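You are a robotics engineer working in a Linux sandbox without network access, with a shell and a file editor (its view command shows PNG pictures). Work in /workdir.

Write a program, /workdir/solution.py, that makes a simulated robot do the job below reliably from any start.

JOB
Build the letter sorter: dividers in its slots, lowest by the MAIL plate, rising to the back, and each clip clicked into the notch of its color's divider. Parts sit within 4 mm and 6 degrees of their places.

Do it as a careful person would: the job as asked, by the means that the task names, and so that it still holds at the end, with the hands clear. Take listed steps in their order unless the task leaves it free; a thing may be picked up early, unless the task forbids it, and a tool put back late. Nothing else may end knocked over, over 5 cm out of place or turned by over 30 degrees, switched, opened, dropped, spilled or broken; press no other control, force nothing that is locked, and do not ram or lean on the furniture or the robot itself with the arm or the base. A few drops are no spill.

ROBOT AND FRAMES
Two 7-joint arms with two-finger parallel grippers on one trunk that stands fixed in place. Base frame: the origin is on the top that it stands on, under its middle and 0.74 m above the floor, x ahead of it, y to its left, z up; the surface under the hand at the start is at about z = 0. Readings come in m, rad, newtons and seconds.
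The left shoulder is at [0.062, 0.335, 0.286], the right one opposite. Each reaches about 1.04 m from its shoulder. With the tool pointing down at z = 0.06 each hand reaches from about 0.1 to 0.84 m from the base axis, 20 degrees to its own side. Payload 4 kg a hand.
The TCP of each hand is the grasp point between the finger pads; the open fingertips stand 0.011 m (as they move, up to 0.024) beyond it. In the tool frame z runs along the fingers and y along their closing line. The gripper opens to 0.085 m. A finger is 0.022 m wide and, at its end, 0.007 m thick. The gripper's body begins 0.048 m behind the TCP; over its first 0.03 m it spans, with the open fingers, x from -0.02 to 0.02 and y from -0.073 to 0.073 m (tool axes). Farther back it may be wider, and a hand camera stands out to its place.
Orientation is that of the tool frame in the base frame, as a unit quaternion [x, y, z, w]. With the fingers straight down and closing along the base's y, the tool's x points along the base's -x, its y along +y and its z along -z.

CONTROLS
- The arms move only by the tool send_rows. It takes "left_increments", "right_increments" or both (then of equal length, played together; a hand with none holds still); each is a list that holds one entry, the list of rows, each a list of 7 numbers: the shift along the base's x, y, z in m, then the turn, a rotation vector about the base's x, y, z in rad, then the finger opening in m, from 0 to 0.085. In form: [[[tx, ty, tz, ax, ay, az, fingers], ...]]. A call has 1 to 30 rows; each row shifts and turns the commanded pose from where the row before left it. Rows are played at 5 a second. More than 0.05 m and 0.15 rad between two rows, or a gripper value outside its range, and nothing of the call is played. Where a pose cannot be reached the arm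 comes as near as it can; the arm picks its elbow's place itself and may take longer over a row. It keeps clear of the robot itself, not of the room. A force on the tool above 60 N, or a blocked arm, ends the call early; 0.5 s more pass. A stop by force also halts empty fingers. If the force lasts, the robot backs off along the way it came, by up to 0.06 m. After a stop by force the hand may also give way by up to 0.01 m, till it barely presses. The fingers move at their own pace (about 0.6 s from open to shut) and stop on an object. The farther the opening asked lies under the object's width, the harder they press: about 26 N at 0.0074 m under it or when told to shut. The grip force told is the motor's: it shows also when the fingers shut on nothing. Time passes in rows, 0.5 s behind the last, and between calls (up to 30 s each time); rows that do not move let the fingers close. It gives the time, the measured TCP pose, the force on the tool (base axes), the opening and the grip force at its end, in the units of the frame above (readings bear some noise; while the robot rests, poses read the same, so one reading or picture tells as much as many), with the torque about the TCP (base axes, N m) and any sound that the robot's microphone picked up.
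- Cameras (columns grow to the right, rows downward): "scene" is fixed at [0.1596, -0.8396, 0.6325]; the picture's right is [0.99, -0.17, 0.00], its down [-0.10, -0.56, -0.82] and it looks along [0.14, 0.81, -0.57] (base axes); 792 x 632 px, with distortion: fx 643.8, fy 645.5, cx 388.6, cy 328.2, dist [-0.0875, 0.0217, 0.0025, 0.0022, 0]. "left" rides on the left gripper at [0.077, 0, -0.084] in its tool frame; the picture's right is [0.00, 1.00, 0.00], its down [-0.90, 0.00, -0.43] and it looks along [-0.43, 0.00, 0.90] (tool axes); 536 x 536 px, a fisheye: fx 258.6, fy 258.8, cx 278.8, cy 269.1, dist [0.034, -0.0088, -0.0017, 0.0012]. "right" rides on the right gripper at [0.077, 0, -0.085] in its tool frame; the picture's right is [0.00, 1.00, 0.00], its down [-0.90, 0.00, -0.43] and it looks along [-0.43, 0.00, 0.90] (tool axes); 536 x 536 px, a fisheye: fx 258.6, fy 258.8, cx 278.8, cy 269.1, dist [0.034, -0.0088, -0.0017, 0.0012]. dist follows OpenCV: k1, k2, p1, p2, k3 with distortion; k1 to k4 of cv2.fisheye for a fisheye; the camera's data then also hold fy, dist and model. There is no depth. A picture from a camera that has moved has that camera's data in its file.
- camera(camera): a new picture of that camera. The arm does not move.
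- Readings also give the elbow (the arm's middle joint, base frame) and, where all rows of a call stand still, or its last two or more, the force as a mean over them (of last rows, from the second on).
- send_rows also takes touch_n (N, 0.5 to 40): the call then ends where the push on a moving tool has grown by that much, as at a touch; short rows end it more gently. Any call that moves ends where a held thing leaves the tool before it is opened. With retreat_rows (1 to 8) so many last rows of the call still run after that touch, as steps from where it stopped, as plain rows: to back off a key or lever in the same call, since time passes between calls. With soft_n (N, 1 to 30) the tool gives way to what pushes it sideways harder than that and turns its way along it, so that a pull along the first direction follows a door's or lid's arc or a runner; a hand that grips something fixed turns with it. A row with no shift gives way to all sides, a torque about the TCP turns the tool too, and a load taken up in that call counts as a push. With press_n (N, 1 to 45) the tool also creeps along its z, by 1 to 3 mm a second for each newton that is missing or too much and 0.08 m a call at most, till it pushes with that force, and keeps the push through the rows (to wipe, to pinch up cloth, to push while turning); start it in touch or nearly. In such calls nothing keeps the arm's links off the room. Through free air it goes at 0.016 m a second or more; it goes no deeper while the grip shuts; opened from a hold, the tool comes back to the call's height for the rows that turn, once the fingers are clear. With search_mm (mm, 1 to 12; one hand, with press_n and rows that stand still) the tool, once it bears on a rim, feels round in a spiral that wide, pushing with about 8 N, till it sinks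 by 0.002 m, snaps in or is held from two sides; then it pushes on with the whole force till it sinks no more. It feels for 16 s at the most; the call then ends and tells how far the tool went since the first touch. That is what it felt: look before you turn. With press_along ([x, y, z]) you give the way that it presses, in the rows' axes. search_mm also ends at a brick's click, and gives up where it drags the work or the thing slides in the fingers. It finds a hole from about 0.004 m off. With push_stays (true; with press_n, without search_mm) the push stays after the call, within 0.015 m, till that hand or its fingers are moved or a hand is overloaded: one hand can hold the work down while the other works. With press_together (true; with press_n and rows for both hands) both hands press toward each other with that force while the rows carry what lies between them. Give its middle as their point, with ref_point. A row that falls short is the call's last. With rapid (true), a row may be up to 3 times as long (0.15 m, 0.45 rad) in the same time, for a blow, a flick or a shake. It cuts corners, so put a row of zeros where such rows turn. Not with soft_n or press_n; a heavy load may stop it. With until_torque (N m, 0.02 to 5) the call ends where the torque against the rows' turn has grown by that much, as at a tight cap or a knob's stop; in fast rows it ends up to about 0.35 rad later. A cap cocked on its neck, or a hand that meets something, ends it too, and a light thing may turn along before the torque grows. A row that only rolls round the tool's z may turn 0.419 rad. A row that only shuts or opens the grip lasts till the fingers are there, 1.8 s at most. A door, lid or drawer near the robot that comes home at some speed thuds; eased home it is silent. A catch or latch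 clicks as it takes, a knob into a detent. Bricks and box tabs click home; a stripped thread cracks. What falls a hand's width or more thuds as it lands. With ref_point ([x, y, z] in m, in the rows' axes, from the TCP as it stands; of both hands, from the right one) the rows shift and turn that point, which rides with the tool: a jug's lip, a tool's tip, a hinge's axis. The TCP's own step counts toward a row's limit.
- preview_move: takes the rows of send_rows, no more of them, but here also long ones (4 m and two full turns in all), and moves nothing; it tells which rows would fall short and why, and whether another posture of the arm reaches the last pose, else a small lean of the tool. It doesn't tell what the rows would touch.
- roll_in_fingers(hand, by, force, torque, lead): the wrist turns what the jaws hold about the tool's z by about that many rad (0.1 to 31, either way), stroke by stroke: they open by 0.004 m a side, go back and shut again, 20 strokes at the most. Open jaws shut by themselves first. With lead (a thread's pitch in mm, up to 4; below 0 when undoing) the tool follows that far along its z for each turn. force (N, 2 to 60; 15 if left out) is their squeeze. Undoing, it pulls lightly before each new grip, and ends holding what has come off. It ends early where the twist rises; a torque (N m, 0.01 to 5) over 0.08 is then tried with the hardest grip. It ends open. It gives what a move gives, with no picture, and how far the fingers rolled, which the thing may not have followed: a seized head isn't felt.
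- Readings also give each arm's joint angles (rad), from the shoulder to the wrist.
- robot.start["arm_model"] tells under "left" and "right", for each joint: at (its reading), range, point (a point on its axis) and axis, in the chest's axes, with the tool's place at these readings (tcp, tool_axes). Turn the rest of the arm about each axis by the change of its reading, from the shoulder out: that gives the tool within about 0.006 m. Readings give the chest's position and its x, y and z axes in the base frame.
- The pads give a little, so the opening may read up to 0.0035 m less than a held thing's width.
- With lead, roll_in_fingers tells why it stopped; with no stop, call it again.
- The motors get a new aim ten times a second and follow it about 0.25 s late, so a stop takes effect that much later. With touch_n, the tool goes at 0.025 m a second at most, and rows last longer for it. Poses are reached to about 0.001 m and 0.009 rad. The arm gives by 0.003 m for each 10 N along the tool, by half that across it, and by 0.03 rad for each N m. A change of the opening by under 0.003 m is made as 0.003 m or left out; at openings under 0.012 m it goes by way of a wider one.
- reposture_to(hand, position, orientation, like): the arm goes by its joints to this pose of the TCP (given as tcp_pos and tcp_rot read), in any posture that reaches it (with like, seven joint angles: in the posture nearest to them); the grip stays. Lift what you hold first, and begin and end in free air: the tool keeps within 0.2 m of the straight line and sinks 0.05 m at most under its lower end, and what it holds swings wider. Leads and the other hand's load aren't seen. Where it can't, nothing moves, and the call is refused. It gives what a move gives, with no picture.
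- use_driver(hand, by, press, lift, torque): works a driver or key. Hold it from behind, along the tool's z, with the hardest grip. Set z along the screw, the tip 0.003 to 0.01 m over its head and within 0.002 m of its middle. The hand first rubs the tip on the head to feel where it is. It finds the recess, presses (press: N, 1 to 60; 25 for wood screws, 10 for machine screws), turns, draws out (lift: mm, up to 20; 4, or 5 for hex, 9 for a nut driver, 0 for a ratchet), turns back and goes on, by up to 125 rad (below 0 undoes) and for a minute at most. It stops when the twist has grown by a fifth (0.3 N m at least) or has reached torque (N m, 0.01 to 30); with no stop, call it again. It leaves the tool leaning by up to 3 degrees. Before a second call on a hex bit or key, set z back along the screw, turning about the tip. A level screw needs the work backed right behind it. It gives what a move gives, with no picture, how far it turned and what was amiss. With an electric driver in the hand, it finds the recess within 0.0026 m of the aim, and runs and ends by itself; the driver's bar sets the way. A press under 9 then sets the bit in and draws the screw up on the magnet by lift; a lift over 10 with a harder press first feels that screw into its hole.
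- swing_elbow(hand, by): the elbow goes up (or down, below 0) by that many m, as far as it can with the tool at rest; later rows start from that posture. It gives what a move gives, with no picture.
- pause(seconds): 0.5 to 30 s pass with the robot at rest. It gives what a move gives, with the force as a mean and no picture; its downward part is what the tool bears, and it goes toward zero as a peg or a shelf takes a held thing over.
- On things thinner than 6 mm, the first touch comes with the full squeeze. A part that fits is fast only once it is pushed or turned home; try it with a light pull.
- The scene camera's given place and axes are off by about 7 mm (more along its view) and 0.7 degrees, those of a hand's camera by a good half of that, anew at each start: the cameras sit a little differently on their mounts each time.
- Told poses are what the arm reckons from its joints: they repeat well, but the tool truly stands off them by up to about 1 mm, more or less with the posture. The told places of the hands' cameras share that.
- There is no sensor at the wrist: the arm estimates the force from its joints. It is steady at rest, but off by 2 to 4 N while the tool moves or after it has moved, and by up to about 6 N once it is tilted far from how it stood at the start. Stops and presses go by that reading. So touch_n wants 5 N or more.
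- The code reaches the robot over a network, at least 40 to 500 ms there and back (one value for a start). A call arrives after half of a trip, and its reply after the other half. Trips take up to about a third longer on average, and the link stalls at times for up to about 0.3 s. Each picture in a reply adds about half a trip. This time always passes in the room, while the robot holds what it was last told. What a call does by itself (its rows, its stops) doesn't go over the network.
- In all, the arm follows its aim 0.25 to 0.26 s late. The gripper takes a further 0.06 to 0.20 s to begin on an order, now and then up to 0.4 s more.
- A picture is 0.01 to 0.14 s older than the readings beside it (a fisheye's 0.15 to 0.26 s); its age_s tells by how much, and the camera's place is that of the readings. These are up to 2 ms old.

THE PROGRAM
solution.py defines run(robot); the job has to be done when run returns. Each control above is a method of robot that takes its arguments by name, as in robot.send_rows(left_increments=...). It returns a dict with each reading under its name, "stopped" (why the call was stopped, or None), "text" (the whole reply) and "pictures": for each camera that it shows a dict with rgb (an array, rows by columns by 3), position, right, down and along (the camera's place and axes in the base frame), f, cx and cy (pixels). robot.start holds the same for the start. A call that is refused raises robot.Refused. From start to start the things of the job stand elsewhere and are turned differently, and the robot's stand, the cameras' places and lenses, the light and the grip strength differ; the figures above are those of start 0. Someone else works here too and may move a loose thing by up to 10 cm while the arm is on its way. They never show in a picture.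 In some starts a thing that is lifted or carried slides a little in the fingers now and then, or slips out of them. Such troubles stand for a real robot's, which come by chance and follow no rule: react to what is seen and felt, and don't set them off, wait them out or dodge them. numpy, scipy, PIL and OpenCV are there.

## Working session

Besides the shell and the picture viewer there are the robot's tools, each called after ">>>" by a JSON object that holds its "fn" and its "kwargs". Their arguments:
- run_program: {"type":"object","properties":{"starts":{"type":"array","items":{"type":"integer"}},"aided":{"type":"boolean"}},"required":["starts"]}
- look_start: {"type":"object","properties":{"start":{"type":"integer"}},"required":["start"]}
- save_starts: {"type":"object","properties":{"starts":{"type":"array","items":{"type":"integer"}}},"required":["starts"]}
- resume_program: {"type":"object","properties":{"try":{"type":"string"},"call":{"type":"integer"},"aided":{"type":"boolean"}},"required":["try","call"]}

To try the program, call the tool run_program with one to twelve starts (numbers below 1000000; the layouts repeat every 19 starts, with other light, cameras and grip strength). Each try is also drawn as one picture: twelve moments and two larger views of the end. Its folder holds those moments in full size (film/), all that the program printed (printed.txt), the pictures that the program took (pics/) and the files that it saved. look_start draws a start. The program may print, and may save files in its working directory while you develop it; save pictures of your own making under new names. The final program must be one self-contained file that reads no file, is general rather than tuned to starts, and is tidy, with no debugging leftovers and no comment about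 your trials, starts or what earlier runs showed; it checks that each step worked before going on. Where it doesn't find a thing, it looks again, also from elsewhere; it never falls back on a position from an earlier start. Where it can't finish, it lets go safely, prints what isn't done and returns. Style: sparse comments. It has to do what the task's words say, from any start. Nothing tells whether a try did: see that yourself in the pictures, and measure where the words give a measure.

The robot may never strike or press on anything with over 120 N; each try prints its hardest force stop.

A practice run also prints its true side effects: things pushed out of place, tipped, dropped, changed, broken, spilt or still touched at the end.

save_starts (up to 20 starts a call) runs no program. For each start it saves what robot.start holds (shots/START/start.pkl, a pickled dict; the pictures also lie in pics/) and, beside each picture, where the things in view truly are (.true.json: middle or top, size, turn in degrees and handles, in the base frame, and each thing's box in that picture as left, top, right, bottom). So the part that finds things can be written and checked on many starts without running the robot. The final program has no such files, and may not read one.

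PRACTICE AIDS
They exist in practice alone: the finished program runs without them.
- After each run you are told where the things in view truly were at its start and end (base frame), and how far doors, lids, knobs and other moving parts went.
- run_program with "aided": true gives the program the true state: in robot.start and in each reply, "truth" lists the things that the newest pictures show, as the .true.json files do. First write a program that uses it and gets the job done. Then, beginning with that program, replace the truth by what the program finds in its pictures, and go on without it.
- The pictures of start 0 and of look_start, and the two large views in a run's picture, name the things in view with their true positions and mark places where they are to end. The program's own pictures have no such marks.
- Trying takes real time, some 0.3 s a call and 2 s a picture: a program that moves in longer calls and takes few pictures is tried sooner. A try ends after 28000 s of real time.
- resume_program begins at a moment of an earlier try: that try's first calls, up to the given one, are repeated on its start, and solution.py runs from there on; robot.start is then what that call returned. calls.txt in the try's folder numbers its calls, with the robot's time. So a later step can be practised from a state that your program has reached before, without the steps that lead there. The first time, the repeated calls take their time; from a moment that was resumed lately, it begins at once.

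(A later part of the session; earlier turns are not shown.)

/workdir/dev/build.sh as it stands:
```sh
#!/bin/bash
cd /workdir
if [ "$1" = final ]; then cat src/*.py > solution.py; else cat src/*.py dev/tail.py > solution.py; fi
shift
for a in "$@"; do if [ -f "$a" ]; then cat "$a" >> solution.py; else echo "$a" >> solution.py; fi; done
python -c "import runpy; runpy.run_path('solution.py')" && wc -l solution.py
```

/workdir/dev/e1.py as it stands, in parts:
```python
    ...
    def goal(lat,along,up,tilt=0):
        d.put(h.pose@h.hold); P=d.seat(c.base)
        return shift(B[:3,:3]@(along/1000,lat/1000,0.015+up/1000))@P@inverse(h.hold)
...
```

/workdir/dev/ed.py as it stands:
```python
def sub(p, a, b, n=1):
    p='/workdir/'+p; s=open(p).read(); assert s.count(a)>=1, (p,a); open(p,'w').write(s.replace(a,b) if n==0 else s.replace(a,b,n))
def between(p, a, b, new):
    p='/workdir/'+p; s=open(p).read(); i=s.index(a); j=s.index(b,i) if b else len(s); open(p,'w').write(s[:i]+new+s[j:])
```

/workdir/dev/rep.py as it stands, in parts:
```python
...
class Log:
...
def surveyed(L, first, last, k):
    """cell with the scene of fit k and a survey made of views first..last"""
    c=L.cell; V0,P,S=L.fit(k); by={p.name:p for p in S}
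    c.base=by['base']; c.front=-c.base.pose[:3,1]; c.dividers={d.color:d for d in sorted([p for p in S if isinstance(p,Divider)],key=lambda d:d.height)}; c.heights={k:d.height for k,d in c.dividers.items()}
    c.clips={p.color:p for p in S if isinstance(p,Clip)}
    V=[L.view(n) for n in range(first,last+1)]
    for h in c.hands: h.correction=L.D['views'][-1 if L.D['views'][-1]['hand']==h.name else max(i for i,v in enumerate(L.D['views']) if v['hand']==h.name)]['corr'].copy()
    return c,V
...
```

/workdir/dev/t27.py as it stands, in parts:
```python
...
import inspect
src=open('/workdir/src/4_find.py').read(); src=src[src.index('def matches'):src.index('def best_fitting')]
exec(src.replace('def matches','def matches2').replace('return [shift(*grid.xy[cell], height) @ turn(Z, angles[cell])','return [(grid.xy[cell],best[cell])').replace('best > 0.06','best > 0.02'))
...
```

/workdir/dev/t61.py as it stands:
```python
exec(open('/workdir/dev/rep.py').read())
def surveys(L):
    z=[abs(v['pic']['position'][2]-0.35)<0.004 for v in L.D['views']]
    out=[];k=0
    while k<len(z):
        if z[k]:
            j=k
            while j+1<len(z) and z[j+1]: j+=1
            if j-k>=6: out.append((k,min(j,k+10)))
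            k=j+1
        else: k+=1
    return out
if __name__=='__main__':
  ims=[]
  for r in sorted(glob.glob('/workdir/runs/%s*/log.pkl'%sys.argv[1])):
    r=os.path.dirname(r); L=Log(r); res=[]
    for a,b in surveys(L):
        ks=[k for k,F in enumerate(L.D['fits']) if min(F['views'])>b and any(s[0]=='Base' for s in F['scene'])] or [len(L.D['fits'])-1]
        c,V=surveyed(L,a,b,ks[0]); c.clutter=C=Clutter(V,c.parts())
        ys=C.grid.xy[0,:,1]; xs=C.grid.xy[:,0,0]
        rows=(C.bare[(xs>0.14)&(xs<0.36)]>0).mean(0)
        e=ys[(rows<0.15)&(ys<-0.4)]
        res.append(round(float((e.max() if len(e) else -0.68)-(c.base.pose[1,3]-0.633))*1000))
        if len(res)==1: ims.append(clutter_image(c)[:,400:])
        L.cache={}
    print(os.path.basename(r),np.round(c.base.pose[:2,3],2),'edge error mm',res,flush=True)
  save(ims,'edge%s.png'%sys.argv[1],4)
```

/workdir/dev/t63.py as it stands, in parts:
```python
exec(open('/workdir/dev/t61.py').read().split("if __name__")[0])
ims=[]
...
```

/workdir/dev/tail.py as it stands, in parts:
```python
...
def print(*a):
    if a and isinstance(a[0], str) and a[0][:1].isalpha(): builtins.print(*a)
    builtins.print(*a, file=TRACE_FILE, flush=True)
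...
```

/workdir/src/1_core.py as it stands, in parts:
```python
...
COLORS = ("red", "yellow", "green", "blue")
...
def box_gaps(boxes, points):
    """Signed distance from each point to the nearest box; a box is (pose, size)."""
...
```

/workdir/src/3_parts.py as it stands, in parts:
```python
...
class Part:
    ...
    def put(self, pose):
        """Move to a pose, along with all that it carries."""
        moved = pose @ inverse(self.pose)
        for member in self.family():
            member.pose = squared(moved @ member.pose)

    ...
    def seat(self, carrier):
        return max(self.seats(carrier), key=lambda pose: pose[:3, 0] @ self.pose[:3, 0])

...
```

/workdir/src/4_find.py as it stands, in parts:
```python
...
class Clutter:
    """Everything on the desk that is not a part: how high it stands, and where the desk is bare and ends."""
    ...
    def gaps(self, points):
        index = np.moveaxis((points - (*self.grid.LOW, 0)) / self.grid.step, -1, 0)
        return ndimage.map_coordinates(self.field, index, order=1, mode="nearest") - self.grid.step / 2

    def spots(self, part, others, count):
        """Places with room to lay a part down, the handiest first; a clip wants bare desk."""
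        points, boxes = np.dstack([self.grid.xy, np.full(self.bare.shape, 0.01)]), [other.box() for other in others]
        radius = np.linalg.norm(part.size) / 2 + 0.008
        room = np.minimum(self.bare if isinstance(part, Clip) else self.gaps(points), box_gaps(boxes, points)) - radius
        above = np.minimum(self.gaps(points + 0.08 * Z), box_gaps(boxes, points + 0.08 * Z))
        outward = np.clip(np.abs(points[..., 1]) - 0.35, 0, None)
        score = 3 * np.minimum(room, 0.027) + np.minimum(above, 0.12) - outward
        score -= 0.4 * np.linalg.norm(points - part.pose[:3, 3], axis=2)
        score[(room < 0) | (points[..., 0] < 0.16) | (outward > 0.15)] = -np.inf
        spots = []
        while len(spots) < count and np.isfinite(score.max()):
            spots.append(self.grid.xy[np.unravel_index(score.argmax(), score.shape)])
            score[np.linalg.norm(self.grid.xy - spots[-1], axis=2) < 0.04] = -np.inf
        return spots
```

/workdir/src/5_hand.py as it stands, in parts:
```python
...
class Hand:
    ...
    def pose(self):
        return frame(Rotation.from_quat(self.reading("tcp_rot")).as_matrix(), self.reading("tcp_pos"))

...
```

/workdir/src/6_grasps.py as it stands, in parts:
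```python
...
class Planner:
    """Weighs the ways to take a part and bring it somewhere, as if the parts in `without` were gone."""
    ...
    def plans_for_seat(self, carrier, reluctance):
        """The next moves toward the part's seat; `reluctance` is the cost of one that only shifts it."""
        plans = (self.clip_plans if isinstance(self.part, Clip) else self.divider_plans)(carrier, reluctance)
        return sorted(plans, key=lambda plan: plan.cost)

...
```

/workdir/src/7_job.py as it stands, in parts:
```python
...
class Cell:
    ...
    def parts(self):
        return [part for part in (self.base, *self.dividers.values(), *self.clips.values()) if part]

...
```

View /workdir/tmp/tops.png

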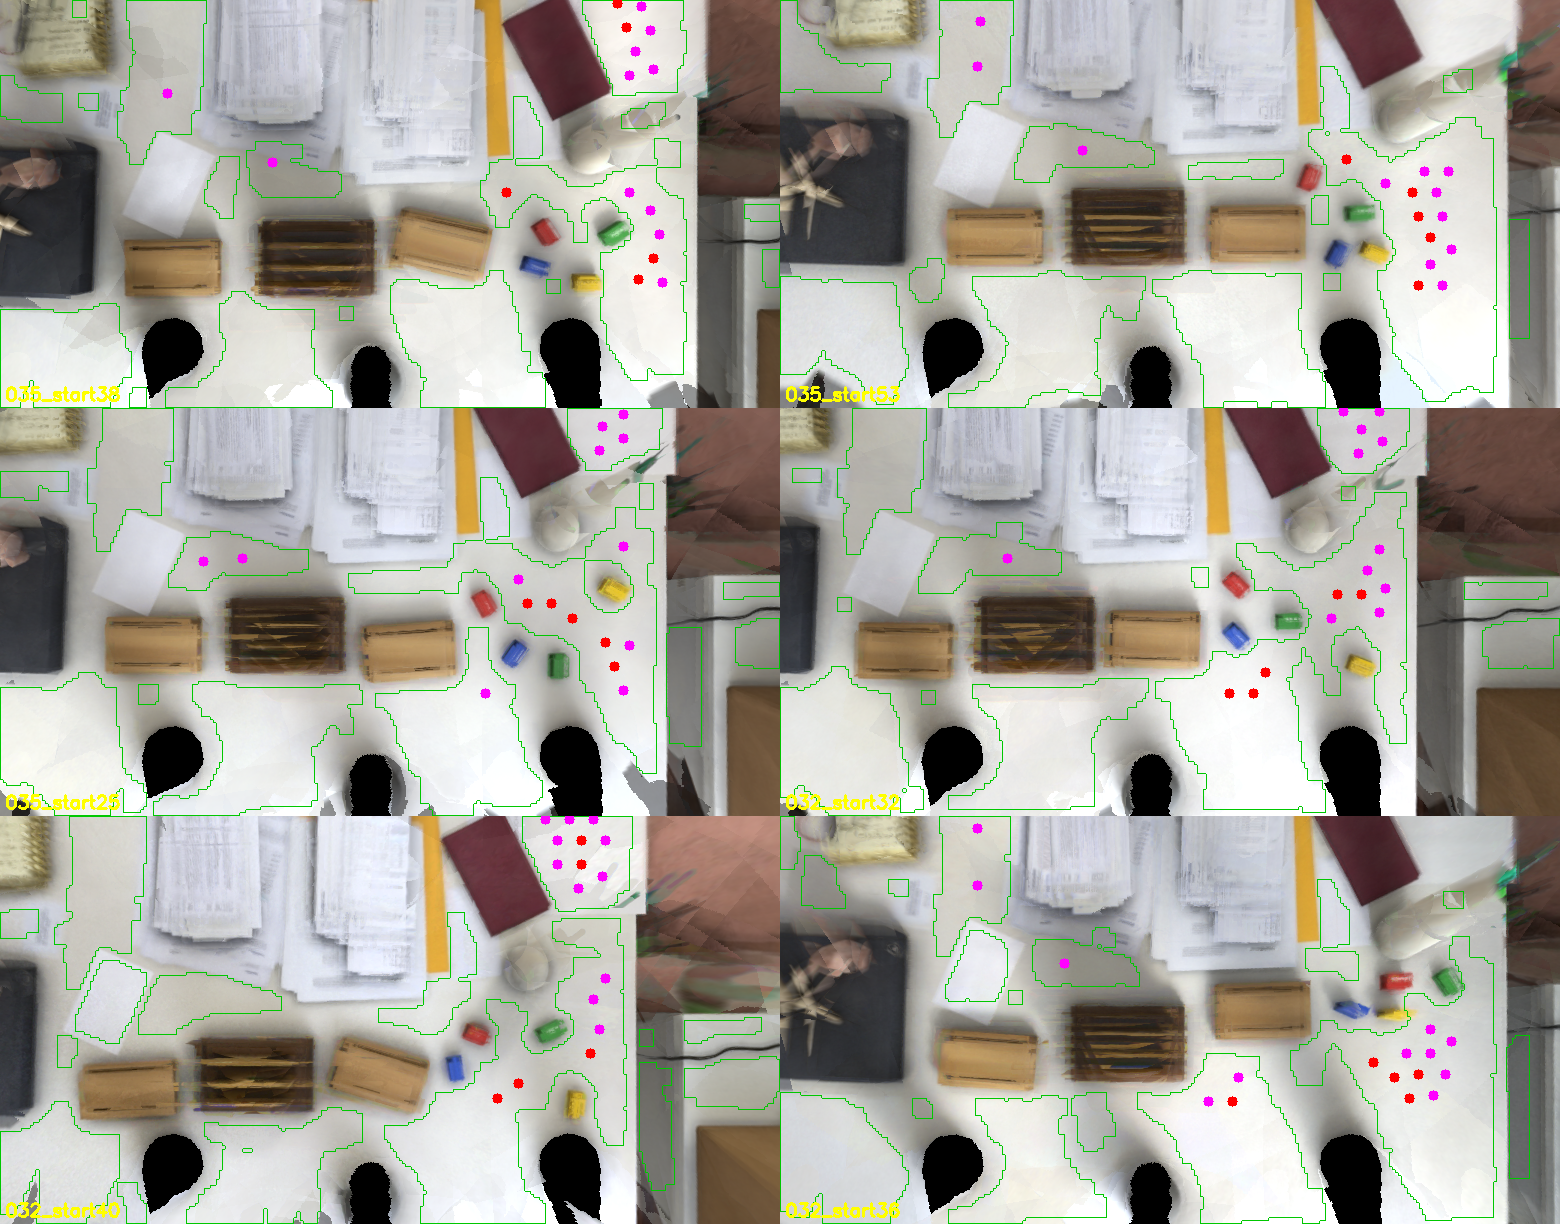

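```bash
cd /workdir && python - <<'E'
exec(open('dev/ed.py').read())
sub('src/4_find.py','''        """Places with room to lay a part down, the handiest first; a clip wants bare desk."""
''','''        """Places with room to lay a part down, the handiest first; a clip wants bare desk.

        They keep to the near side of the desk: on the far side, blank paper may pass for bare desk."""
''')
sub('src/4_find.py','''        room = np.minimum(self.bare if isinstance(part, Clip) else self.gaps(points), box_gaps(boxes, points)) - radius
''','''        free = self.bare if isinstance(part, Clip) else self.gaps(points)
        room = np.min([free, box_gaps(boxes, points), points[..., 1] - self.end], 0) - radius
''')
sub('src/4_find.py','''(points[..., 0] < 0.16) | (outward > 0.15)]''','''(points[..., 0] < 0.16) | (points[..., 0] > 0.49) | (outward > 0.15)]''')
E
awk 'length>120' src/*.py
cat > dev/t64.py <<'E'
exec(open('/workdir/dev/t61.py').read().split("if __name__")[0])
def chain(c,clip):
    out=[]; start=clip.pose.copy()
    for moves in range(6):
        p=Planner(c,clip).plans_for_seat(c.dividers[clip.color],2.2*(1+moves))
        if not p: out.append('NONE'); break
        p=p[0]
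        if p.goal[2,3]>0.03: break
        out.append('%s%s%.1f'%(p.hand.name[0],'T' if abs(p.goal[2,:3]@clip.up)<0.5 else 'S',p.cost)); clip.put(p.goal)
    clip.put(start); return ' '.join(out)
for r in sys.argv[1:]:
    L=Log(r); S=surveys(L); bad=0
    for n,(a,b) in enumerate(S[:3]):
        ks=[k for k,F in enumerate(L.D['fits']) if min(F['views'])>b and any(s[0]=='Base' for s in F['scene'])]
        if not ks: continue
        c,V=surveyed(L,a,b,ks[0]); c.clutter=C=Clutter(V,c.parts()); bx,by=c.base.pose[:2,3]
        for clip in c.clips.values():
            bad+=sum(s[0]>bx+0.25 and s[1]<by-0.4 for s in C.spots(clip,[p for p in c.parts() if p is not clip],16))
        if n==1:
            res=[]
            for color in COLORS:
                clip=c.clips.get(color)
                if not clip: continue
                res.append(chain(c,clip)); clip.put(clip.seat(c.dividers[color]))
        L.cache={}
    print(r,np.round([bx,by],2),'on sheet',bad,res,flush=True)
E
(python dev/t64.py 035_start38 035_start53 032_start32 032_start36 032_start38 032_start40 032_start45 022_start24 022_start26 & python dev/t64.py 035_start25 032_start49 022_start27 022_start28 022_start29 023_start30 023_start31 035_start34; wait)
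```

```text
035_start25 [0.26 0.14] on sheet 0 ['rT0.9', 'rS3.0 lT0.9', 'lS2.6 rT1.0', 'lS2.6 rT0.9']
035_start38 [0.21 0.09] on sheet 0 ['lS2.4 lT0.8', 'lS4.0 lT0.8', 'rS3.6 lT0.8', 'lS2.3 lT0.8']
032_start49 [0.21 0.19] on sheet 0 ['lT1.8', 'rT1.6', 'lS2.4 lT0.9', '']
035_start53 [0.26 0.04] on sheet 0 ['rT2.0', 'lS2.7 rT1.2', 'lS2.8 rT1.1', 'lS2.7 rT1.4']
022_start27 [0.21 0.04] on sheet 0 ['lS2.7 lT0.6', 'lT0.6', 'rS3.1 rT0.6', 'lS2.8 rT0.6']
032_start32 [0.26 0.19] on sheet 0 ['lT0.9', 'lS2.7 rT0.7', 'lS2.3 rT0.9', 'lT1.6']
022_start28 [0.26 0.09] on sheet 0 ['lS2.8 rT0.9', '', 'rT1.5', '']
032_start36 [0.26 0.04] on sheet 0 ['lS4.6 rT0.8', '', 'rS2.9 rT0.8', '']
022_start29 [0.26 0.14] on sheet 0 ['lS2.5 lT1.2', 'lS2.6 rT1.2', 'lS2.7 lT1.2', 'rT0.8']
032_start38 [0.21 0.09] on sheet 0 ['lS2.4 lT0.8', 'lS3.9 lT0.8', 'rS3.5 lT0.8', 'lS2.3 lT0.8']
023_start30 [0.22 0.19] on sheet 0 ['lT2.5', 'rT1.5', 'lS2.6 lT1.0', '']
023_start31 [0.26 0.15] on sheet 0 ['lS2.3 rT0.9', '', 'rT0.8', '']
032_start40 [0.21 0.19] on sheet 0 ['lS2.4 lT0.9', 'rS3.3 lT0.7', 'lS2.8 lT0.5', 'lT2.2']
032_start45 [0.21 0.19] on sheet 0 ['lS2.7 lT0.6', 'lT1.1', 'lT2.0', 'lT1.6']
035_start34 [0.26 0.04] on sheet 0 ['lS2.4 rT1.0', 'lS2.7 rT1.4', 'lS2.8 rT1.0', 'lS2.8 rT1.4']
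022_start24 [0.26 0.04] on sheet 0 ['lS2.6 lT1.8', 'rS2.6 lT1.2', 'lT1.9', 'lT2.4']
022_start26 [0.21 0.2 ] on sheet 0 ['lT2.3', 'lT1.1', 'lT1.8', 'lT1.7']
```

```bash
cd /workdir && dev/build.sh final && awk 'length>120' solution.py; diff bak/solution_final_A.py solution.py; cp solution.py bak/solution_final_B.py; cp -r src bak/src_final_B; md5sum solution.py
```

```text
1882 solution.py
147a148,150
> # The desk reaches at least this far to the right. Tall things stand beyond its end: up to which x, and how far off.
> NEAREST_END = -0.43
> NEIGHBORS, NEIGHBOR_HEIGHT = ((0.17, 0.12), (0.37, 0.29)), 0.36
816c819
<     """Everything on the desk that is not a part: how high it stands, and where the desk is bare."""
---
>     """Everything on the desk that is not a part: how high it stands, and where the desk is bare and ends."""
840a844,846
>         xs, ys = grid.xy[:, 0, 0], grid.xy[0, :, 1]
>         off_desk = (self.bare[(xs > 0.14) & (xs < 0.36)] > 0).mean(0) < 0.15
>         self.end = ys[off_desk & (ys < NEAREST_END)].max(initial=ys[0])
895c901,903
<         """Places with room to lay a part down, the handiest first; a clip wants bare desk."""
---
>         """Places with room to lay a part down, the handiest first; a clip wants bare desk.
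> 
>         They keep to the near side of the desk: on the far side, blank paper may pass for bare desk."""
898c906,907
<         room = np.minimum(self.bare if isinstance(part, Clip) else self.gaps(points), box_gaps(boxes, points)) - radius
---
>         free = self.bare if isinstance(part, Clip) else self.gaps(points)
>         room = np.min([free, box_gaps(boxes, points), points[..., 1] - self.end], 0) - radius
903c912
<         score[(room < 0) | (points[..., 0] < 0.16) | (outward > 0.15)] = -np.inf
---
>         score[(room < 0) | (points[..., 0] < 0.16) | (points[..., 0] > 0.49) | (outward > 0.15)] = -np.inf
976c985
<         """The least spare room in each posture, beyond the margins kept from the robot itself and the wall."""
---
>         """The least spare room in each posture, beyond the margins kept from the robot and the furniture."""
991c1000
<                        (SIDE_ROOM - links[..., 1] - radii).min(1), (SIDE_ROOM - tips[..., 1] - tool[:, 3]).min(1)], 0)
---
>                        (self.cell.side_gaps(links) - radii).min(1), (self.cell.side_gaps(tips) - tool[:, 3]).min(1)], 0)
1495a1505,1510
> 
>     def side_gaps(self, points):
>         """How far points keep, beyond a margin, from the wall on the left and the things past the desk's right end."""
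>         end = self.clutter.end if self.clutter else NEAREST_END
>         boxes = [(shift(x - 0.5, end - off - 0.5, 0), (1, 1, 2 * NEIGHBOR_HEIGHT)) for x, off in NEIGHBORS]
>         return np.minimum(SIDE_ROOM - points[..., 1], box_gaps(boxes, points) - 0.015)
ccec9ce6af4035b8206e4c65ee9e39b3  solution.py
```

>>> {"fn": "run_program", "kwargs": {"starts": [76,72,64,68,51,58,65,61], "aided": false}}

```text
start 76: the program ran to its end; ended at 1368 s after 609 calls; force stops 0; side effects: none; picture: runs/036_start76/film.png
truly, at the start (base frame, m): red striped divider middle [0.203, -0.107, 0.038], turned -102.0 degrees; yellow striped divider middle [0.165, 0.323, 0.046], turned -89.0 degrees; green striped divider middle [0.225, 0.324, 0.054], turned -89.0 degrees; blue striped divider middle [0.261, -0.12, 0.062], turned -102.0 degrees; red label clip middle [0.252, -0.286, 0.007], turned 34.0 degrees; yellow label clip middle [0.171, -0.353, 0.007], turned 90.0 degrees; green label clip middle [0.25, -0.398, 0.007], turned 123.0 degrees; blue label clip middle [0.196, -0.269, 0.007], turned -107.0 degrees; button of the blue pen middle [0.423, -0.374, 0.121], slid to -0.0 (shut 0.0, open 0.006); button of the side black pen middle [0.397, -0.397, 0.12], slid to -0.0 (shut 0.0, open 0.006); button of the rear black pen middle [0.417, -0.334, 0.121], slid to -0.0 (shut 0.0, open 0.006); button of the front black pen middle [0.352, -0.379, 0.127], slid to -0.0 (shut 0.0, open 0.006); teal marker cap middle [0.397, -0.328, 0.117], turned -164.0 degrees; green highlighter cap middle [0.361, -0.345, 0.107], turned -163.0 degrees; blue pen middle [0.387, -0.372, 0.061], turned 152.0 degrees; black pen middle [0.397, -0.364, 0.06], turned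 144.0 degrees
truly, at the end (base frame, m): red striped divider middle [0.17, 0.09, 0.042], turned -90.0 degrees; yellow striped divider middle [0.198, 0.09, 0.05], turned -90.0 degrees; green striped divider middle [0.226, 0.09, 0.058], turned -90.0 degrees; blue striped divider middle [0.254, 0.09, 0.066], turned -90.0 degrees; red label clip middle [0.17, 0.09, 0.069], turned 90.0 degrees; yellow label clip middle [0.198, 0.09, 0.085], turned -90.0 degrees; green label clip middle [0.226, 0.09, 0.101], turned 90.0 degrees; blue label clip middle [0.254, 0.09, 0.117], turned -90.0 degrees; near louvred closet door middle [0.545, 0.729, 0.281], turned to -0.0 degrees (shut 0.0, open 75.0); rose quartz stone middle [0.349, 0.507, 0.063], turned -85.0 degrees; button of the side black pen middle [0.397, -0.397, 0.12], slid to -0.0 (shut 0.0, open 0.006); button of the front black pen middle [0.352, -0.379, 0.127], slid to -0.0 (shut 0.0, open 0.006); labelled envelope middle [0.467, 0.527, 0.001], turned -99.0 degrees; button of the blue pen middle [0.423, -0.374, 0.121], slid to -0.0 (shut 0.0, open 0.006); black pen middle [0.575, 0.53, 0.029], turned -66.0 degrees; dried starfish middle [0.284, 0.594, 0.043], turned -42.0 degrees
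truly, parts that move: button of the blue pen slides from 0 (shut) to 6 (open) mm: -0 at the start, -0 to -0 on the way, -0 at the end; button of the side black pen slides from 0 (shut) to 6 (open) mm: -0 at the start, -0 to -0 on the way, -0 at the end; button of the rear black pen slides from 0 (shut) to 6 (open) mm: -0 at the start, -0 to -0 on the way, -0 at the end; button of the front black pen slides from 0 (shut) to 6 (open) mm: -0 at the start, -0 to -0 on the way, -0 at the end; near louvred closet door turns from 0 (shut) to 75 (open) degrees: -0 at the start, -0 to -0 on the way, -0 at the end; top pages of the notebook turns from 0 (shut) to 178 (open) degrees: -0 at the start, -0 to -0 on the way, -0 at the end
The letter sorter is built.

start 72: the program ran to its end; ended at 1747 s after 741 calls; force stops 0; side effects: none; picture: runs/036_start72/film.png
truly, at the start (base frame, m): red striped divider middle [0.221, -0.172, 0.038], turned -90.0 degrees; yellow striped divider middle [0.215, 0.255, 0.046], turned -90.0 degrees; green striped divider middle [0.275, 0.255, 0.054], turned -90.0 degrees; blue striped divider middle [0.281, -0.172, 0.062], turned -90.0 degrees; red label clip middle [0.341, -0.259, 0.007], turned 159.0 degrees; yellow label clip middle [0.219, -0.366, 0.007], turned 69.0 degrees; green label clip middle [0.282, -0.34, 0.007], turned 92.0 degrees; blue label clip middle [0.216, -0.305, 0.007], turned -28.0 degrees; teal marker cap middle [0.447, -0.378, 0.117], turned -164.0 degrees; button of the rear black pen middle [0.467, -0.384, 0.121], slid to -0.0 (shut 0.0, open 0.006); button of the front black pen middle [0.402, -0.429, 0.127], slid to -0.0 (shut 0.0, open 0.006); green highlighter cap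 middle [0.411, -0.395, 0.107], turned -163.0 degrees; button of the blue pen middle [0.473, -0.424, 0.121], slid to -0.0 (shut 0.0, open 0.006); button of the side black pen middle [0.447, -0.447, 0.12], slid to -0.0 (shut 0.0, open 0.006); black pen middle [0.419, -0.404, 0.063], turned 170.0 degrees; black pen middle [0.447, -0.414, 0.06], turned 144.0 degrees
truly, at the end (base frame, m): red striped divider middle [0.22, 0.04, 0.042], turned -90.0 degrees; yellow striped divider middle [0.248, 0.04, 0.05], turned -90.0 degrees; green striped divider middle [0.276, 0.04, 0.058], turned -90.0 degrees; blue striped divider middle [0.304, 0.04, 0.066], turned -90.0 degrees; red label clip middle [0.22, 0.04, 0.069], turned -90.0 degrees; yellow label clip middle [0.127, -0.359, 0.013], turned -71.0 degrees; green label clip middle [0.282, -0.34, 0.007], turned 92.0 degrees; blue label clip middle [0.216, -0.305, 0.007], turned -28.0 degrees; near louvred closet door middle [0.595, 0.679, 0.281], turned to -0.0 degrees (shut 0.0, open 75.0); rose quartz stone middle [0.399, 0.457, 0.063], turned -85.0 degrees; button of the front black pen middle [0.402, -0.429, 0.127], slid to -0.0 (shut 0.0, open 0.006); button of the side black pen middle [0.447, -0.447, 0.12], slid to -0.0 (shut 0.0, open 0.006); dried starfish middle [0.334, 0.544, 0.043], turned -42.0 degrees; navy box lid middle [0.326, 0.516, 0.019], turned -92.0 degrees; button of the blue pen middle [0.473, -0.424, 0.121], slid to -0.0 (shut 0.0, open 0.006); green highlighter cap middle [0.411, -0.395, 0.107], turned -163.0 degrees
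truly, parts that move: button of the rear black pen slides from 0 (shut) to 6 (open) mm: -0 at the start, -0 to -0 on the way, -0 at the end; button of the front black pen slides from 0 (shut) to 6 (open) mm: -0 at the start, -0 to -0 on the way, -0 at the end; button of the blue pen slides from 0 (shut) to 6 (open) mm: -0 at the start, -0 to -0 on the way, -0 at the end; button of the side black pen slides from 0 (shut) to 6 (open) mm: -0 at the start, -0 to -0 on the way, -0 at the end; near louvred closet door turns from 0 (shut) to 75 (open) degrees: -0 at the start, -0 to -0 on the way, -0 at the end; top pages of the notebook turns from 0 (shut) to 178 (open) degrees: -0 at the start, -0 to -0 on the way, -0 at the end
Looking again: the yellow clip slipped out of the fingers.
Looking again: no hand can reach the yellow clip.
Looking again: no hand can reach the yellow clip.
Looking again: no hand can reach the yellow clip.
Looking again: no hand can reach the yellow clip.
Looking again: no hand can reach the yellow clip.
Looking again: no hand can reach the yellow clip.
Looking again: no hand can reach the yellow clip.
Looking again: no hand can reach the yellow clip.
Looking again: no hand can reach the yellow clip.
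Looking again: no hand can reach the yellow clip.
Not done: the yellow clip is not clicked on; the green clip is not clicked on; the blue clip is not clicked on.

start 64: the program ran to its end; ended at 1227 s after 585 calls; force stops 0; side effects: none; picture: runs/036_start64/film.png
truly, at the start (base frame, m): red striped divider middle [0.163, -0.037, 0.038], turned -90.0 degrees; yellow striped divider middle [0.163, 0.393, 0.046], turned -92.0 degrees; green striped divider middle [0.223, 0.391, 0.054], turned -92.0 degrees; blue striped divider middle [0.223, -0.037, 0.062], turned -90.0 degrees; red label clip middle [0.28, -0.073, 0.007], turned 16.0 degrees; yellow label clip middle [0.176, -0.203, 0.007], turned 178.0 degrees; green label clip middle [0.28, -0.141, 0.007], turned 89.0 degrees; blue label clip middle [0.206, -0.156, 0.007], turned -176.0 degrees; rose quartz stone middle [0.349, 0.607, 0.063], turned -85.0 degrees; teal marker cap middle [0.397, -0.228, 0.117], turned -164.0 degrees; phone bill envelope middle [0.559, 0.296, 0.017], turned -3.0 degrees; note sheet middle [0.33, 0.437, 0.0], its own corners [[0.281, 0.513, 0.0], [0.241, 0.421, 0.0], [0.378, 0.361, 0.0], [0.419, 0.452, 0.0]], 100% lying open; button of the rear black pen middle [0.417, -0.234, 0.121], slid to -0.0 (shut 0.0, open 0.006); car tax envelope middle [0.56, 0.303, 0.005], turned -5.0 degrees; rent notice envelope middle [0.557, 0.284, 0.015], turned 0.0 degrees; black pen middle [0.575, 0.63, 0.029], turned -66.0 degrees
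truly, at the end (base frame, m): red striped divider middle [0.173, 0.189, 0.042], turned -90.0 degrees; yellow striped divider middle [0.201, 0.189, 0.05], turned 90.0 degrees; green striped divider middle [0.229, 0.189, 0.058], turned -90.0 degrees; blue striped divider middle [0.257, 0.189, 0.066], turned -90.0 degrees; red label clip middle [0.173, 0.189, 0.069], turned 90.0 degrees; yellow label clip middle [0.201, 0.189, 0.085], turned -90.0 degrees; green label clip middle [0.229, 0.189, 0.101], turned -90.0 degrees; blue label clip middle [0.257, 0.189, 0.117], turned -90.0 degrees; rose quartz stone middle [0.349, 0.607, 0.063], turned -85.0 degrees; note sheet middle [0.33, 0.437, 0.0], its own corners [[0.281, 0.513, 0.0], [0.241, 0.421, 0.0], [0.378, 0.361, 0.0], [0.419, 0.452, 0.0]], 100% lying open; near louvred closet door middle [0.545, 0.829, 0.281], turned to -0.0 degrees (shut 0.0, open 75.0); paper shredder middle [0.185, -0.9, 0.173], turned -90.0 degrees; shredder switch middle [0.11, -0.883, 0.352], slid to 0.0 (shut 0.0, open 0.036); phone bill envelope middle [0.559, 0.296, 0.017], turned -3.0 degrees; labelled envelope middle [0.467, 0.627, 0.001], turned -99.0 degrees; rent notice envelope middle [0.557, 0.284, 0.015], turned 0.0 degrees
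truly, parts that move: button of the rear black pen slides from 0 (shut) to 6 (open) mm: -0 at the start, -0 to -0 on the way, -0 at the end; button of the front black pen slides from 0 (shut) to 6 (open) mm: -0 at the start, -0 to -0 on the way, -0 at the end; button of the blue pen slides from 0 (shut) to 6 (open) mm: -0 at the start, -0 to -0 on the way, -0 at the end; button of the side black pen slides from 0 (shut) to 6 (open) mm: -0 at the start, -0 to -0 on the way, -0 at the end; near louvred closet door turns from 0 (shut) to 75 (open) degrees: -0 at the start, -0 to -0 on the way, -0 at the end; shredder switch slides from 0 (shut) to 36 (open) mm: 0 at the start, 0 to 0 on the way, 0 at the end
Looking again: the yellow clip is not where it was.
The letter sorter is built.

start 68: the program ran to its end; ended at 1218 s after 568 calls; force stops 0; side effects: none; picture: runs/036_start68/film.png
truly, at the start (base frame, m): red striped divider middle [0.162, -0.039, 0.038], turned -87.0 degrees; yellow striped divider middle [0.156, 0.444, 0.046], turned -88.0 degrees; green striped divider middle [0.215, 0.447, 0.054], turned -88.0 degrees; blue striped divider middle [0.222, -0.036, 0.062], turned -87.0 degrees; red label clip middle [0.287, -0.024, 0.007], turned -26.0 degrees; yellow label clip middle [0.175, -0.325, 0.007], turned 59.0 degrees; green label clip middle [0.226, -0.16, 0.007], turned -129.0 degrees; blue label clip middle [0.277, -0.15, 0.013], turned -108.0 degrees; rose quartz stone middle [0.348, 0.607, 0.063], turned -85.0 degrees; teal marker cap middle [0.397, -0.228, 0.117], turned -164.0 degrees; button of the rear black pen middle [0.417, -0.234, 0.121], slid to -0.0 (shut 0.0, open 0.006); bank notice envelope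 middle [0.491, -0.008, 0.02], turned 179.0 degrees; note sheet middle [0.33, 0.437, 0.0], its own corners [[0.281, 0.513, 0.0], [0.241, 0.421, 0.0], [0.378, 0.361, 0.0], [0.419, 0.453, 0.0]], 100% lying open; green highlighter cap middle [0.361, -0.245, 0.107], turned -163.0 degrees; stapled course notes middle [0.473, 0.02, 0.005], turned -88.0 degrees; stapled loan statement middle [0.485, 0.034, 0.005], turned -92.0 degrees
truly, at the end (base frame, m): red striped divider middle [0.17, 0.19, 0.042], turned -90.0 degrees; yellow striped divider middle [0.198, 0.19, 0.05], turned 90.0 degrees; green striped divider middle [0.226, 0.19, 0.058], turned 90.0 degrees; blue striped divider middle [0.254, 0.19, 0.066], turned -90.0 degrees; red label clip middle [0.17, 0.19, 0.069], turned -90.0 degrees; yellow label clip middle [0.198, 0.19, 0.085], turned -90.0 degrees; green label clip middle [0.226, 0.19, 0.101], turned -90.0 degrees; blue label clip middle [0.254, 0.19, 0.117], turned -90.0 degrees; rose quartz stone middle [0.348, 0.607, 0.063], turned -85.0 degrees; note sheet middle [0.33, 0.437, 0.0], its own corners [[0.281, 0.513, 0.0], [0.241, 0.421, 0.0], [0.378, 0.361, 0.0], [0.419, 0.453, 0.0]], 100% lying open; near louvred closet door middle [0.545, 0.829, 0.281], turned to -0.0 degrees (shut 0.0, open 75.0); paper shredder middle [0.185, -0.9, 0.173], turned -90.0 degrees; shredder switch middle [0.11, -0.883, 0.352], slid to 0.0 (shut 0.0, open 0.036); phone bill envelope middle [0.559, 0.296, 0.017], turned -3.0 degrees; labelled envelope middle [0.467, 0.627, 0.001], turned -99.0 degrees; rent notice envelope middle [0.557, 0.284, 0.015], turned 0.0 degrees
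truly, parts that move: button of the rear black pen slides from 0 (shut) to 6 (open) mm: -0 at the start, -0 to -0 on the way, -0 at the end; button of the side black pen slides from 0 (shut) to 6 (open) mm: -0 at the start, -0 to -0 on the way, -0 at the end; button of the front black pen slides from 0 (shut) to 6 (open) mm: -0 at the start, -0 to -0 on the way, -0 at the end; button of the blue pen slides from 0 (shut) to 6 (open) mm: -0 at the start, -0 to -0 on the way, -0 at the end; near louvred closet door turns from 0 (shut) to 75 (open) degrees: -0 at the start, -0 to -0 on the way, -0 at the end; shredder switch slides from 0 (shut) to 36 (open) mm: 0 at the start, 0 to 0 on the way, 0 at the end
Looking again: the fingers did not close on the green clip.
The letter sorter is built.

start 51: the program ran to its end; ended at 1164 s after 560 calls; force stops 0; side effects: none; picture: runs/036_start51/film.png
truly, at the start (base frame, m): red striped divider middle [0.225, -0.005, 0.038], turned -91.0 degrees; yellow striped divider middle [0.205, 0.404, 0.046], turned -91.0 degrees; green striped divider middle [0.265, 0.402, 0.054], turned -91.0 degrees; blue striped divider middle [0.285, -0.006, 0.062], turned -91.0 degrees; red label clip middle [0.344, -0.14, 0.007], turned -134.0 degrees; yellow label clip middle [0.212, -0.345, 0.007], turned -111.0 degrees; green label clip middle [0.284, -0.226, 0.007], turned 92.0 degrees; blue label clip middle [0.26, -0.141, 0.007], turned -137.0 degrees; teal marker cap middle [0.447, -0.228, 0.117], turned -164.0 degrees; button of the rear black pen middle [0.467, -0.234, 0.121], slid to -0.0 (shut 0.0, open 0.006); green highlighter cap middle [0.411, -0.245, 0.107], turned -163.0 degrees;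 button of the blue pen middle [0.473, -0.274, 0.121], slid to -0.0 (shut 0.0, open 0.006); button of the front black pen middle [0.402, -0.279, 0.127], slid to -0.0 (shut 0.0, open 0.006); button of the side black pen middle [0.447, -0.297, 0.12], slid to -0.0 (shut 0.0, open 0.006); black pen middle [0.419, -0.254, 0.063], turned 170.0 degrees; black pen middle [0.447, -0.264, 0.06], turned 144.0 degrees
truly, at the end (base frame, m): red striped divider middle [0.22, 0.19, 0.042], turned -91.0 degrees; yellow striped divider middle [0.248, 0.19, 0.05], turned -91.0 degrees; green striped divider middle [0.276, 0.189, 0.058], turned -91.0 degrees; blue striped divider middle [0.304, 0.188, 0.066], turned -91.0 degrees; red label clip middle [0.22, 0.19, 0.069], turned -92.0 degrees; yellow label clip middle [0.248, 0.19, 0.085], turned -91.0 degrees; green label clip middle [0.276, 0.189, 0.101], turned 88.0 degrees; blue label clip middle [0.304, 0.188, 0.117], turned -91.0 degrees; rose quartz stone middle [0.399, 0.607, 0.063], turned -85.0 degrees; note sheet middle [0.38, 0.437, 0.0], its own corners [[0.331, 0.513, 0.0], [0.291, 0.421, 0.0], [0.428, 0.361, 0.0], [0.469, 0.452, 0.0]], 100% lying open; shredder switch middle [0.16, -0.883, 0.352], slid to 0.0 (shut 0.0, open 0.036); paper shredder middle [0.235, -0.9, 0.173], turned -90.0 degrees; divider holder middle [0.235, 0.403, 0.01], turned -91.0 degrees; navy box lid middle [0.326, 0.666, 0.019], turned -92.0 degrees; near louvred closet door middle [0.595, 0.829, 0.281], turned to -0.0 degrees (shut 0.0, open 75.0); labelled envelope middle [0.517, 0.627, 0.001], turned -99.0 degrees
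truly, parts that move: button of the rear black pen slides from 0 (shut) to 6 (open) mm: -0 at the start, -0 to -0 on the way, -0 at the end; button of the blue pen slides from 0 (shut) to 6 (open) mm: -0 at the start, -0 to -0 on the way, -0 at the end; button of the front black pen slides from 0 (shut) to 6 (open) mm: -0 at the start, -0 to -0 on the way, -0 at the end; button of the side black pen slides from 0 (shut) to 6 (open) mm: -0 at the start, -0 to -0 on the way, -0 at the end; near louvred closet door turns from 0 (shut) to 75 (open) degrees: -0 at the start, -0 to -0 on the way, -0 at the end; shredder switch slides from 0 (shut) to 36 (open) mm: 0 at the start, 0 to 0 on the way, 0 at the end
The letter sorter is built.

start 58: the program ran to its end; ended at 1351 s after 631 calls; force stops 0; side effects: none; picture: runs/036_start58/film.png
truly, at the start (base frame, m): red striped divider middle [0.19, -0.12, 0.038], turned -79.0 degrees; yellow striped divider middle [0.161, 0.312, 0.046], turned -86.0 degrees; green striped divider middle [0.221, 0.317, 0.054], turned -86.0 degrees; blue striped divider middle [0.249, -0.109, 0.062], turned -79.0 degrees; red label clip middle [0.323, -0.258, 0.007], turned 150.0 degrees; yellow label clip middle [0.187, -0.377, 0.007], turned 96.0 degrees; green label clip middle [0.236, -0.244, 0.007], turned -167.0 degrees; blue label clip middle [0.182, -0.288, 0.007], turned -100.0 degrees; teal marker cap middle [0.397, -0.328, 0.117], turned -164.0 degrees; button of the rear black pen middle [0.417, -0.334, 0.121], slid to -0.0 (shut 0.0, open 0.006); green highlighter cap middle [0.361, -0.345, 0.107], turned -163.0 degrees; button of the blue pen middle [0.423, -0.374, 0.121], slid to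 -0.0 (shut 0.0, open 0.006); button of the front black pen middle [0.352, -0.379, 0.127], slid to -0.0 (shut 0.0, open 0.006); button of the side black pen middle [0.397, -0.397, 0.12], slid to -0.0 (shut 0.0, open 0.006); black pen middle [0.369, -0.354, 0.063], turned 170.0 degrees; black pen middle [0.397, -0.364, 0.06], turned 144.0 degrees
truly, at the end (base frame, m): red striped divider middle [0.17, 0.09, 0.042], turned -90.0 degrees; yellow striped divider middle [0.198, 0.09, 0.05], turned -90.0 degrees; green striped divider middle [0.226, 0.09, 0.058], turned -90.0 degrees; blue striped divider middle [0.254, 0.09, 0.066], turned -90.0 degrees; red label clip middle [0.17, 0.09, 0.069], turned 90.0 degrees; yellow label clip middle [0.198, 0.09, 0.085], turned 90.0 degrees; green label clip middle [0.226, 0.09, 0.101], turned 90.0 degrees; blue label clip middle [0.254, 0.09, 0.117], turned 90.0 degrees; near louvred closet door middle [0.545, 0.729, 0.281], turned to -0.0 degrees (shut 0.0, open 75.0); rose quartz stone middle [0.349, 0.507, 0.063], turned -85.0 degrees; button of the side black pen middle [0.397, -0.397, 0.12], slid to -0.0 (shut 0.0, open 0.006); button of the front black pen middle [0.352, -0.379, 0.127], slid to -0.0 (shut 0.0, open 0.006); labelled envelope middle [0.467, 0.527, 0.001], turned -99.0 degrees; button of the blue pen middle [0.423, -0.374, 0.121], slid to -0.0 (shut 0.0, open 0.006); black pen middle [0.575, 0.53, 0.029], turned -66.0 degrees; dried starfish middle [0.284, 0.594, 0.043], turned -42.0 degrees
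truly, parts that move: button of the rear black pen slides from 0 (shut) to 6 (open) mm: -0 at the start, -0 to -0 on the way, -0 at the end; button of the blue pen slides from 0 (shut) to 6 (open) mm: -0 at the start, -0 to -0 on the way, -0 at the end; button of the front black pen slides from 0 (shut) to 6 (open) mm: -0 at the start, -0 to -0 on the way, -0 at the end; button of the side black pen slides from 0 (shut) to 6 (open) mm: -0 at the start, -0 to -0 on the way, -0 at the end; near louvred closet door turns from 0 (shut) to 75 (open) degrees: -0 at the start, -0 to -0 on the way, -0 at the end; top pages of the notebook turns from 0 (shut) to 178 (open) degrees: -0 at the start, -0 to -0 on the way, -0 at the end
The letter sorter is built.

start 65: the program ran to its end; ended at 1221 s after 560 calls; force stops 0; side effects: none; picture: runs/036_start65/film.png
truly, at the start (base frame, m): red striped divider middle [0.198, -0.172, 0.038], turned -72.0 degrees; yellow striped divider middle [0.162, 0.262, 0.046], turned -87.0 degrees; green striped divider middle [0.221, 0.266, 0.054], turned -87.0 degrees; blue striped divider middle [0.255, -0.154, 0.062], turned -72.0 degrees; red label clip middle [0.275, -0.352, 0.007], turned -162.0 degrees; yellow label clip middle [0.209, -0.486, 0.007], turned 175.0 degrees; green label clip middle [0.26, -0.43, 0.007], turned 63.0 degrees; blue label clip middle [0.175, -0.294, 0.007], turned -92.0 degrees; button of the blue pen middle [0.423, -0.424, 0.121], slid to -0.0 (shut 0.0, open 0.006); button of the side black pen middle [0.397, -0.447, 0.12], slid to -0.0 (shut 0.0, open 0.006); button of the rear black pen middle [0.417, -0.384, 0.121], slid to -0.0 (shut 0.0, open 0.006); button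 of the front black pen middle [0.352, -0.429, 0.127], slid to -0.0 (shut 0.0, open 0.006); teal marker cap middle [0.397, -0.378, 0.117], turned -164.0 degrees; green highlighter cap middle [0.361, -0.395, 0.107], turned -163.0 degrees; blue pen middle [0.387, -0.422, 0.061], turned 152.0 degrees; black pen middle [0.397, -0.414, 0.06], turned 144.0 degrees
truly, at the end (base frame, m): red striped divider middle [0.173, 0.043, 0.042], turned -90.0 degrees; yellow striped divider middle [0.201, 0.044, 0.05], turned -90.0 degrees; green striped divider middle [0.229, 0.044, 0.058], turned -91.0 degrees; blue striped divider middle [0.257, 0.043, 0.066], turned -90.0 degrees; red label clip middle [0.173, 0.043, 0.069], turned -90.0 degrees; yellow label clip middle [0.201, 0.044, 0.085], turned 90.0 degrees; green label clip middle [0.229, 0.044, 0.101], turned 90.0 degrees; blue label clip middle [0.257, 0.043, 0.117], turned -90.0 degrees; near louvred closet door middle [0.545, 0.679, 0.281], turned to -0.0 degrees (shut 0.0, open 75.0); rose quartz stone middle [0.348, 0.457, 0.063], turned -85.0 degrees; button of the side black pen middle [0.397, -0.447, 0.12], slid to -0.0 (shut 0.0, open 0.006); button of the front black pen middle [0.352, -0.429, 0.127], slid to -0.0 (shut 0.0, open 0.006); button of the blue pen middle [0.423, -0.424, 0.121], slid to -0.0 (shut 0.0, open 0.006); dried starfish middle [0.284, 0.544, 0.043], turned -42.0 degrees; labelled envelope middle [0.467, 0.477, 0.001], turned -99.0 degrees; navy box lid middle [0.276, 0.516, 0.019], turned -92.0 degrees
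truly, parts that move: button of the blue pen slides from 0 (shut) to 6 (open) mm: -0 at the start, -0 to -0 on the way, -0 at the end; button of the side black pen slides from 0 (shut) to 6 (open) mm: -0 at the start, -0 to -0 on the way, -0 at the end; button of the rear black pen slides from 0 (shut) to 6 (open) mm: -0 at the start, -0 to -0 on the way, -0 at the end; button of the front black pen slides from 0 (shut) to 6 (open) mm: -0 at the start, -0 to -0 on the way, -0 at the end; near louvred closet door turns from 0 (shut) to 75 (open) degrees: -0 at the start, -0 to -0 on the way, -0 at the end; top pages of the notebook turns from 0 (shut) to 178 (open) degrees: -0 at the start, -0 to -0 on the way, -0 at the end
The letter sorter is built.

start 61: the program ran to its end; ended at 1235 s after 556 calls; force stops 0; side effects: none; picture: runs/036_start61/film.png
truly, at the start (base frame, m): red striped divider middle [0.248, -0.053, 0.038], turned -55.0 degrees; yellow striped divider middle [0.211, 0.434, 0.046], turned -94.0 degrees; green striped divider middle [0.271, 0.43, 0.054], turned -94.0 degrees; blue striped divider middle [0.297, -0.018, 0.062], turned -55.0 degrees; red label clip middle [0.312, -0.175, 0.007], turned 168.0 degrees; yellow label clip middle [0.221, -0.286, 0.007], turned -97.0 degrees; green label clip middle [0.333, -0.232, 0.007], turned 91.0 degrees; blue label clip middle [0.247, -0.217, 0.007], turned 160.0 degrees; teal marker cap middle [0.447, -0.228, 0.117], turned -164.0 degrees; button of the rear black pen middle [0.467, -0.234, 0.121], slid to -0.0 (shut 0.0, open 0.006); button of the front black pen middle [0.402, -0.279, 0.127], slid to -0.0 (shut 0.0, open 0.006); green highlighter cap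 middle [0.411, -0.245, 0.107], turned -163.0 degrees; button of the blue pen middle [0.473, -0.274, 0.121], slid to -0.0 (shut 0.0, open 0.006); button of the side black pen middle [0.447, -0.297, 0.12], slid to -0.0 (shut 0.0, open 0.006); black pen middle [0.419, -0.254, 0.063], turned 170.0 degrees; black pen middle [0.447, -0.264, 0.06], turned 144.0 degrees
truly, at the end (base frame, m): red striped divider middle [0.22, 0.19, 0.042], turned -90.0 degrees; yellow striped divider middle [0.248, 0.19, 0.05], turned 90.0 degrees; green striped divider middle [0.276, 0.19, 0.058], turned 90.0 degrees; blue striped divider middle [0.304, 0.19, 0.066], turned -90.0 degrees; red label clip middle [0.22, 0.19, 0.069], turned -90.0 degrees; yellow label clip middle [0.248, 0.19, 0.085], turned -90.0 degrees; green label clip middle [0.276, 0.19, 0.101], turned 90.0 degrees; blue label clip middle [0.304, 0.19, 0.117], turned -90.0 degrees; rose quartz stone middle [0.398, 0.607, 0.063], turned -85.0 degrees; shredder switch middle [0.16, -0.883, 0.352], slid to 0.0 (shut 0.0, open 0.036); note sheet middle [0.38, 0.437, 0.0], its own corners [[0.331, 0.513, 0.0], [0.291, 0.421, 0.0], [0.428, 0.361, 0.0], [0.469, 0.453, 0.0]], 100% lying open; paper shredder middle [0.235, -0.9, 0.173], turned -90.0 degrees; divider holder middle [0.241, 0.432, 0.01], turned -94.0 degrees; navy box lid middle [0.326, 0.666, 0.019], turned -92.0 degrees; labelled envelope middle [0.517, 0.627, 0.001], turned -99.0 degrees; near louvred closet door middle [0.595, 0.829, 0.281], turned to -0.0 degrees (shut 0.0, open 75.0)
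truly, parts that move: button of the rear black pen slides from 0 (shut) to 6 (open) mm: -0 at the start, -0 to -0 on the way, -0 at the end; button of the front black pen slides from 0 (shut) to 6 (open) mm: -0 at the start, -0 to -0 on the way, -0 at the end; button of the blue pen slides from 0 (shut) to 6 (open) mm: -0 at the start, -0 to -0 on the way, -0 at the end; button of the side black pen slides from 0 (shut) to 6 (open) mm: -0 at the start, -0 to -0 on the way, -0 at the end; near louvred closet door turns from 0 (shut) to 75 (open) degrees: -0 at the start, -0 to -0 on the way, -0 at the end; shredder switch slides from 0 (shut) to 36 (open) mm: 0 at the start, 0 to 0 on the way, 0 at the end
The letter sorter is built.
```

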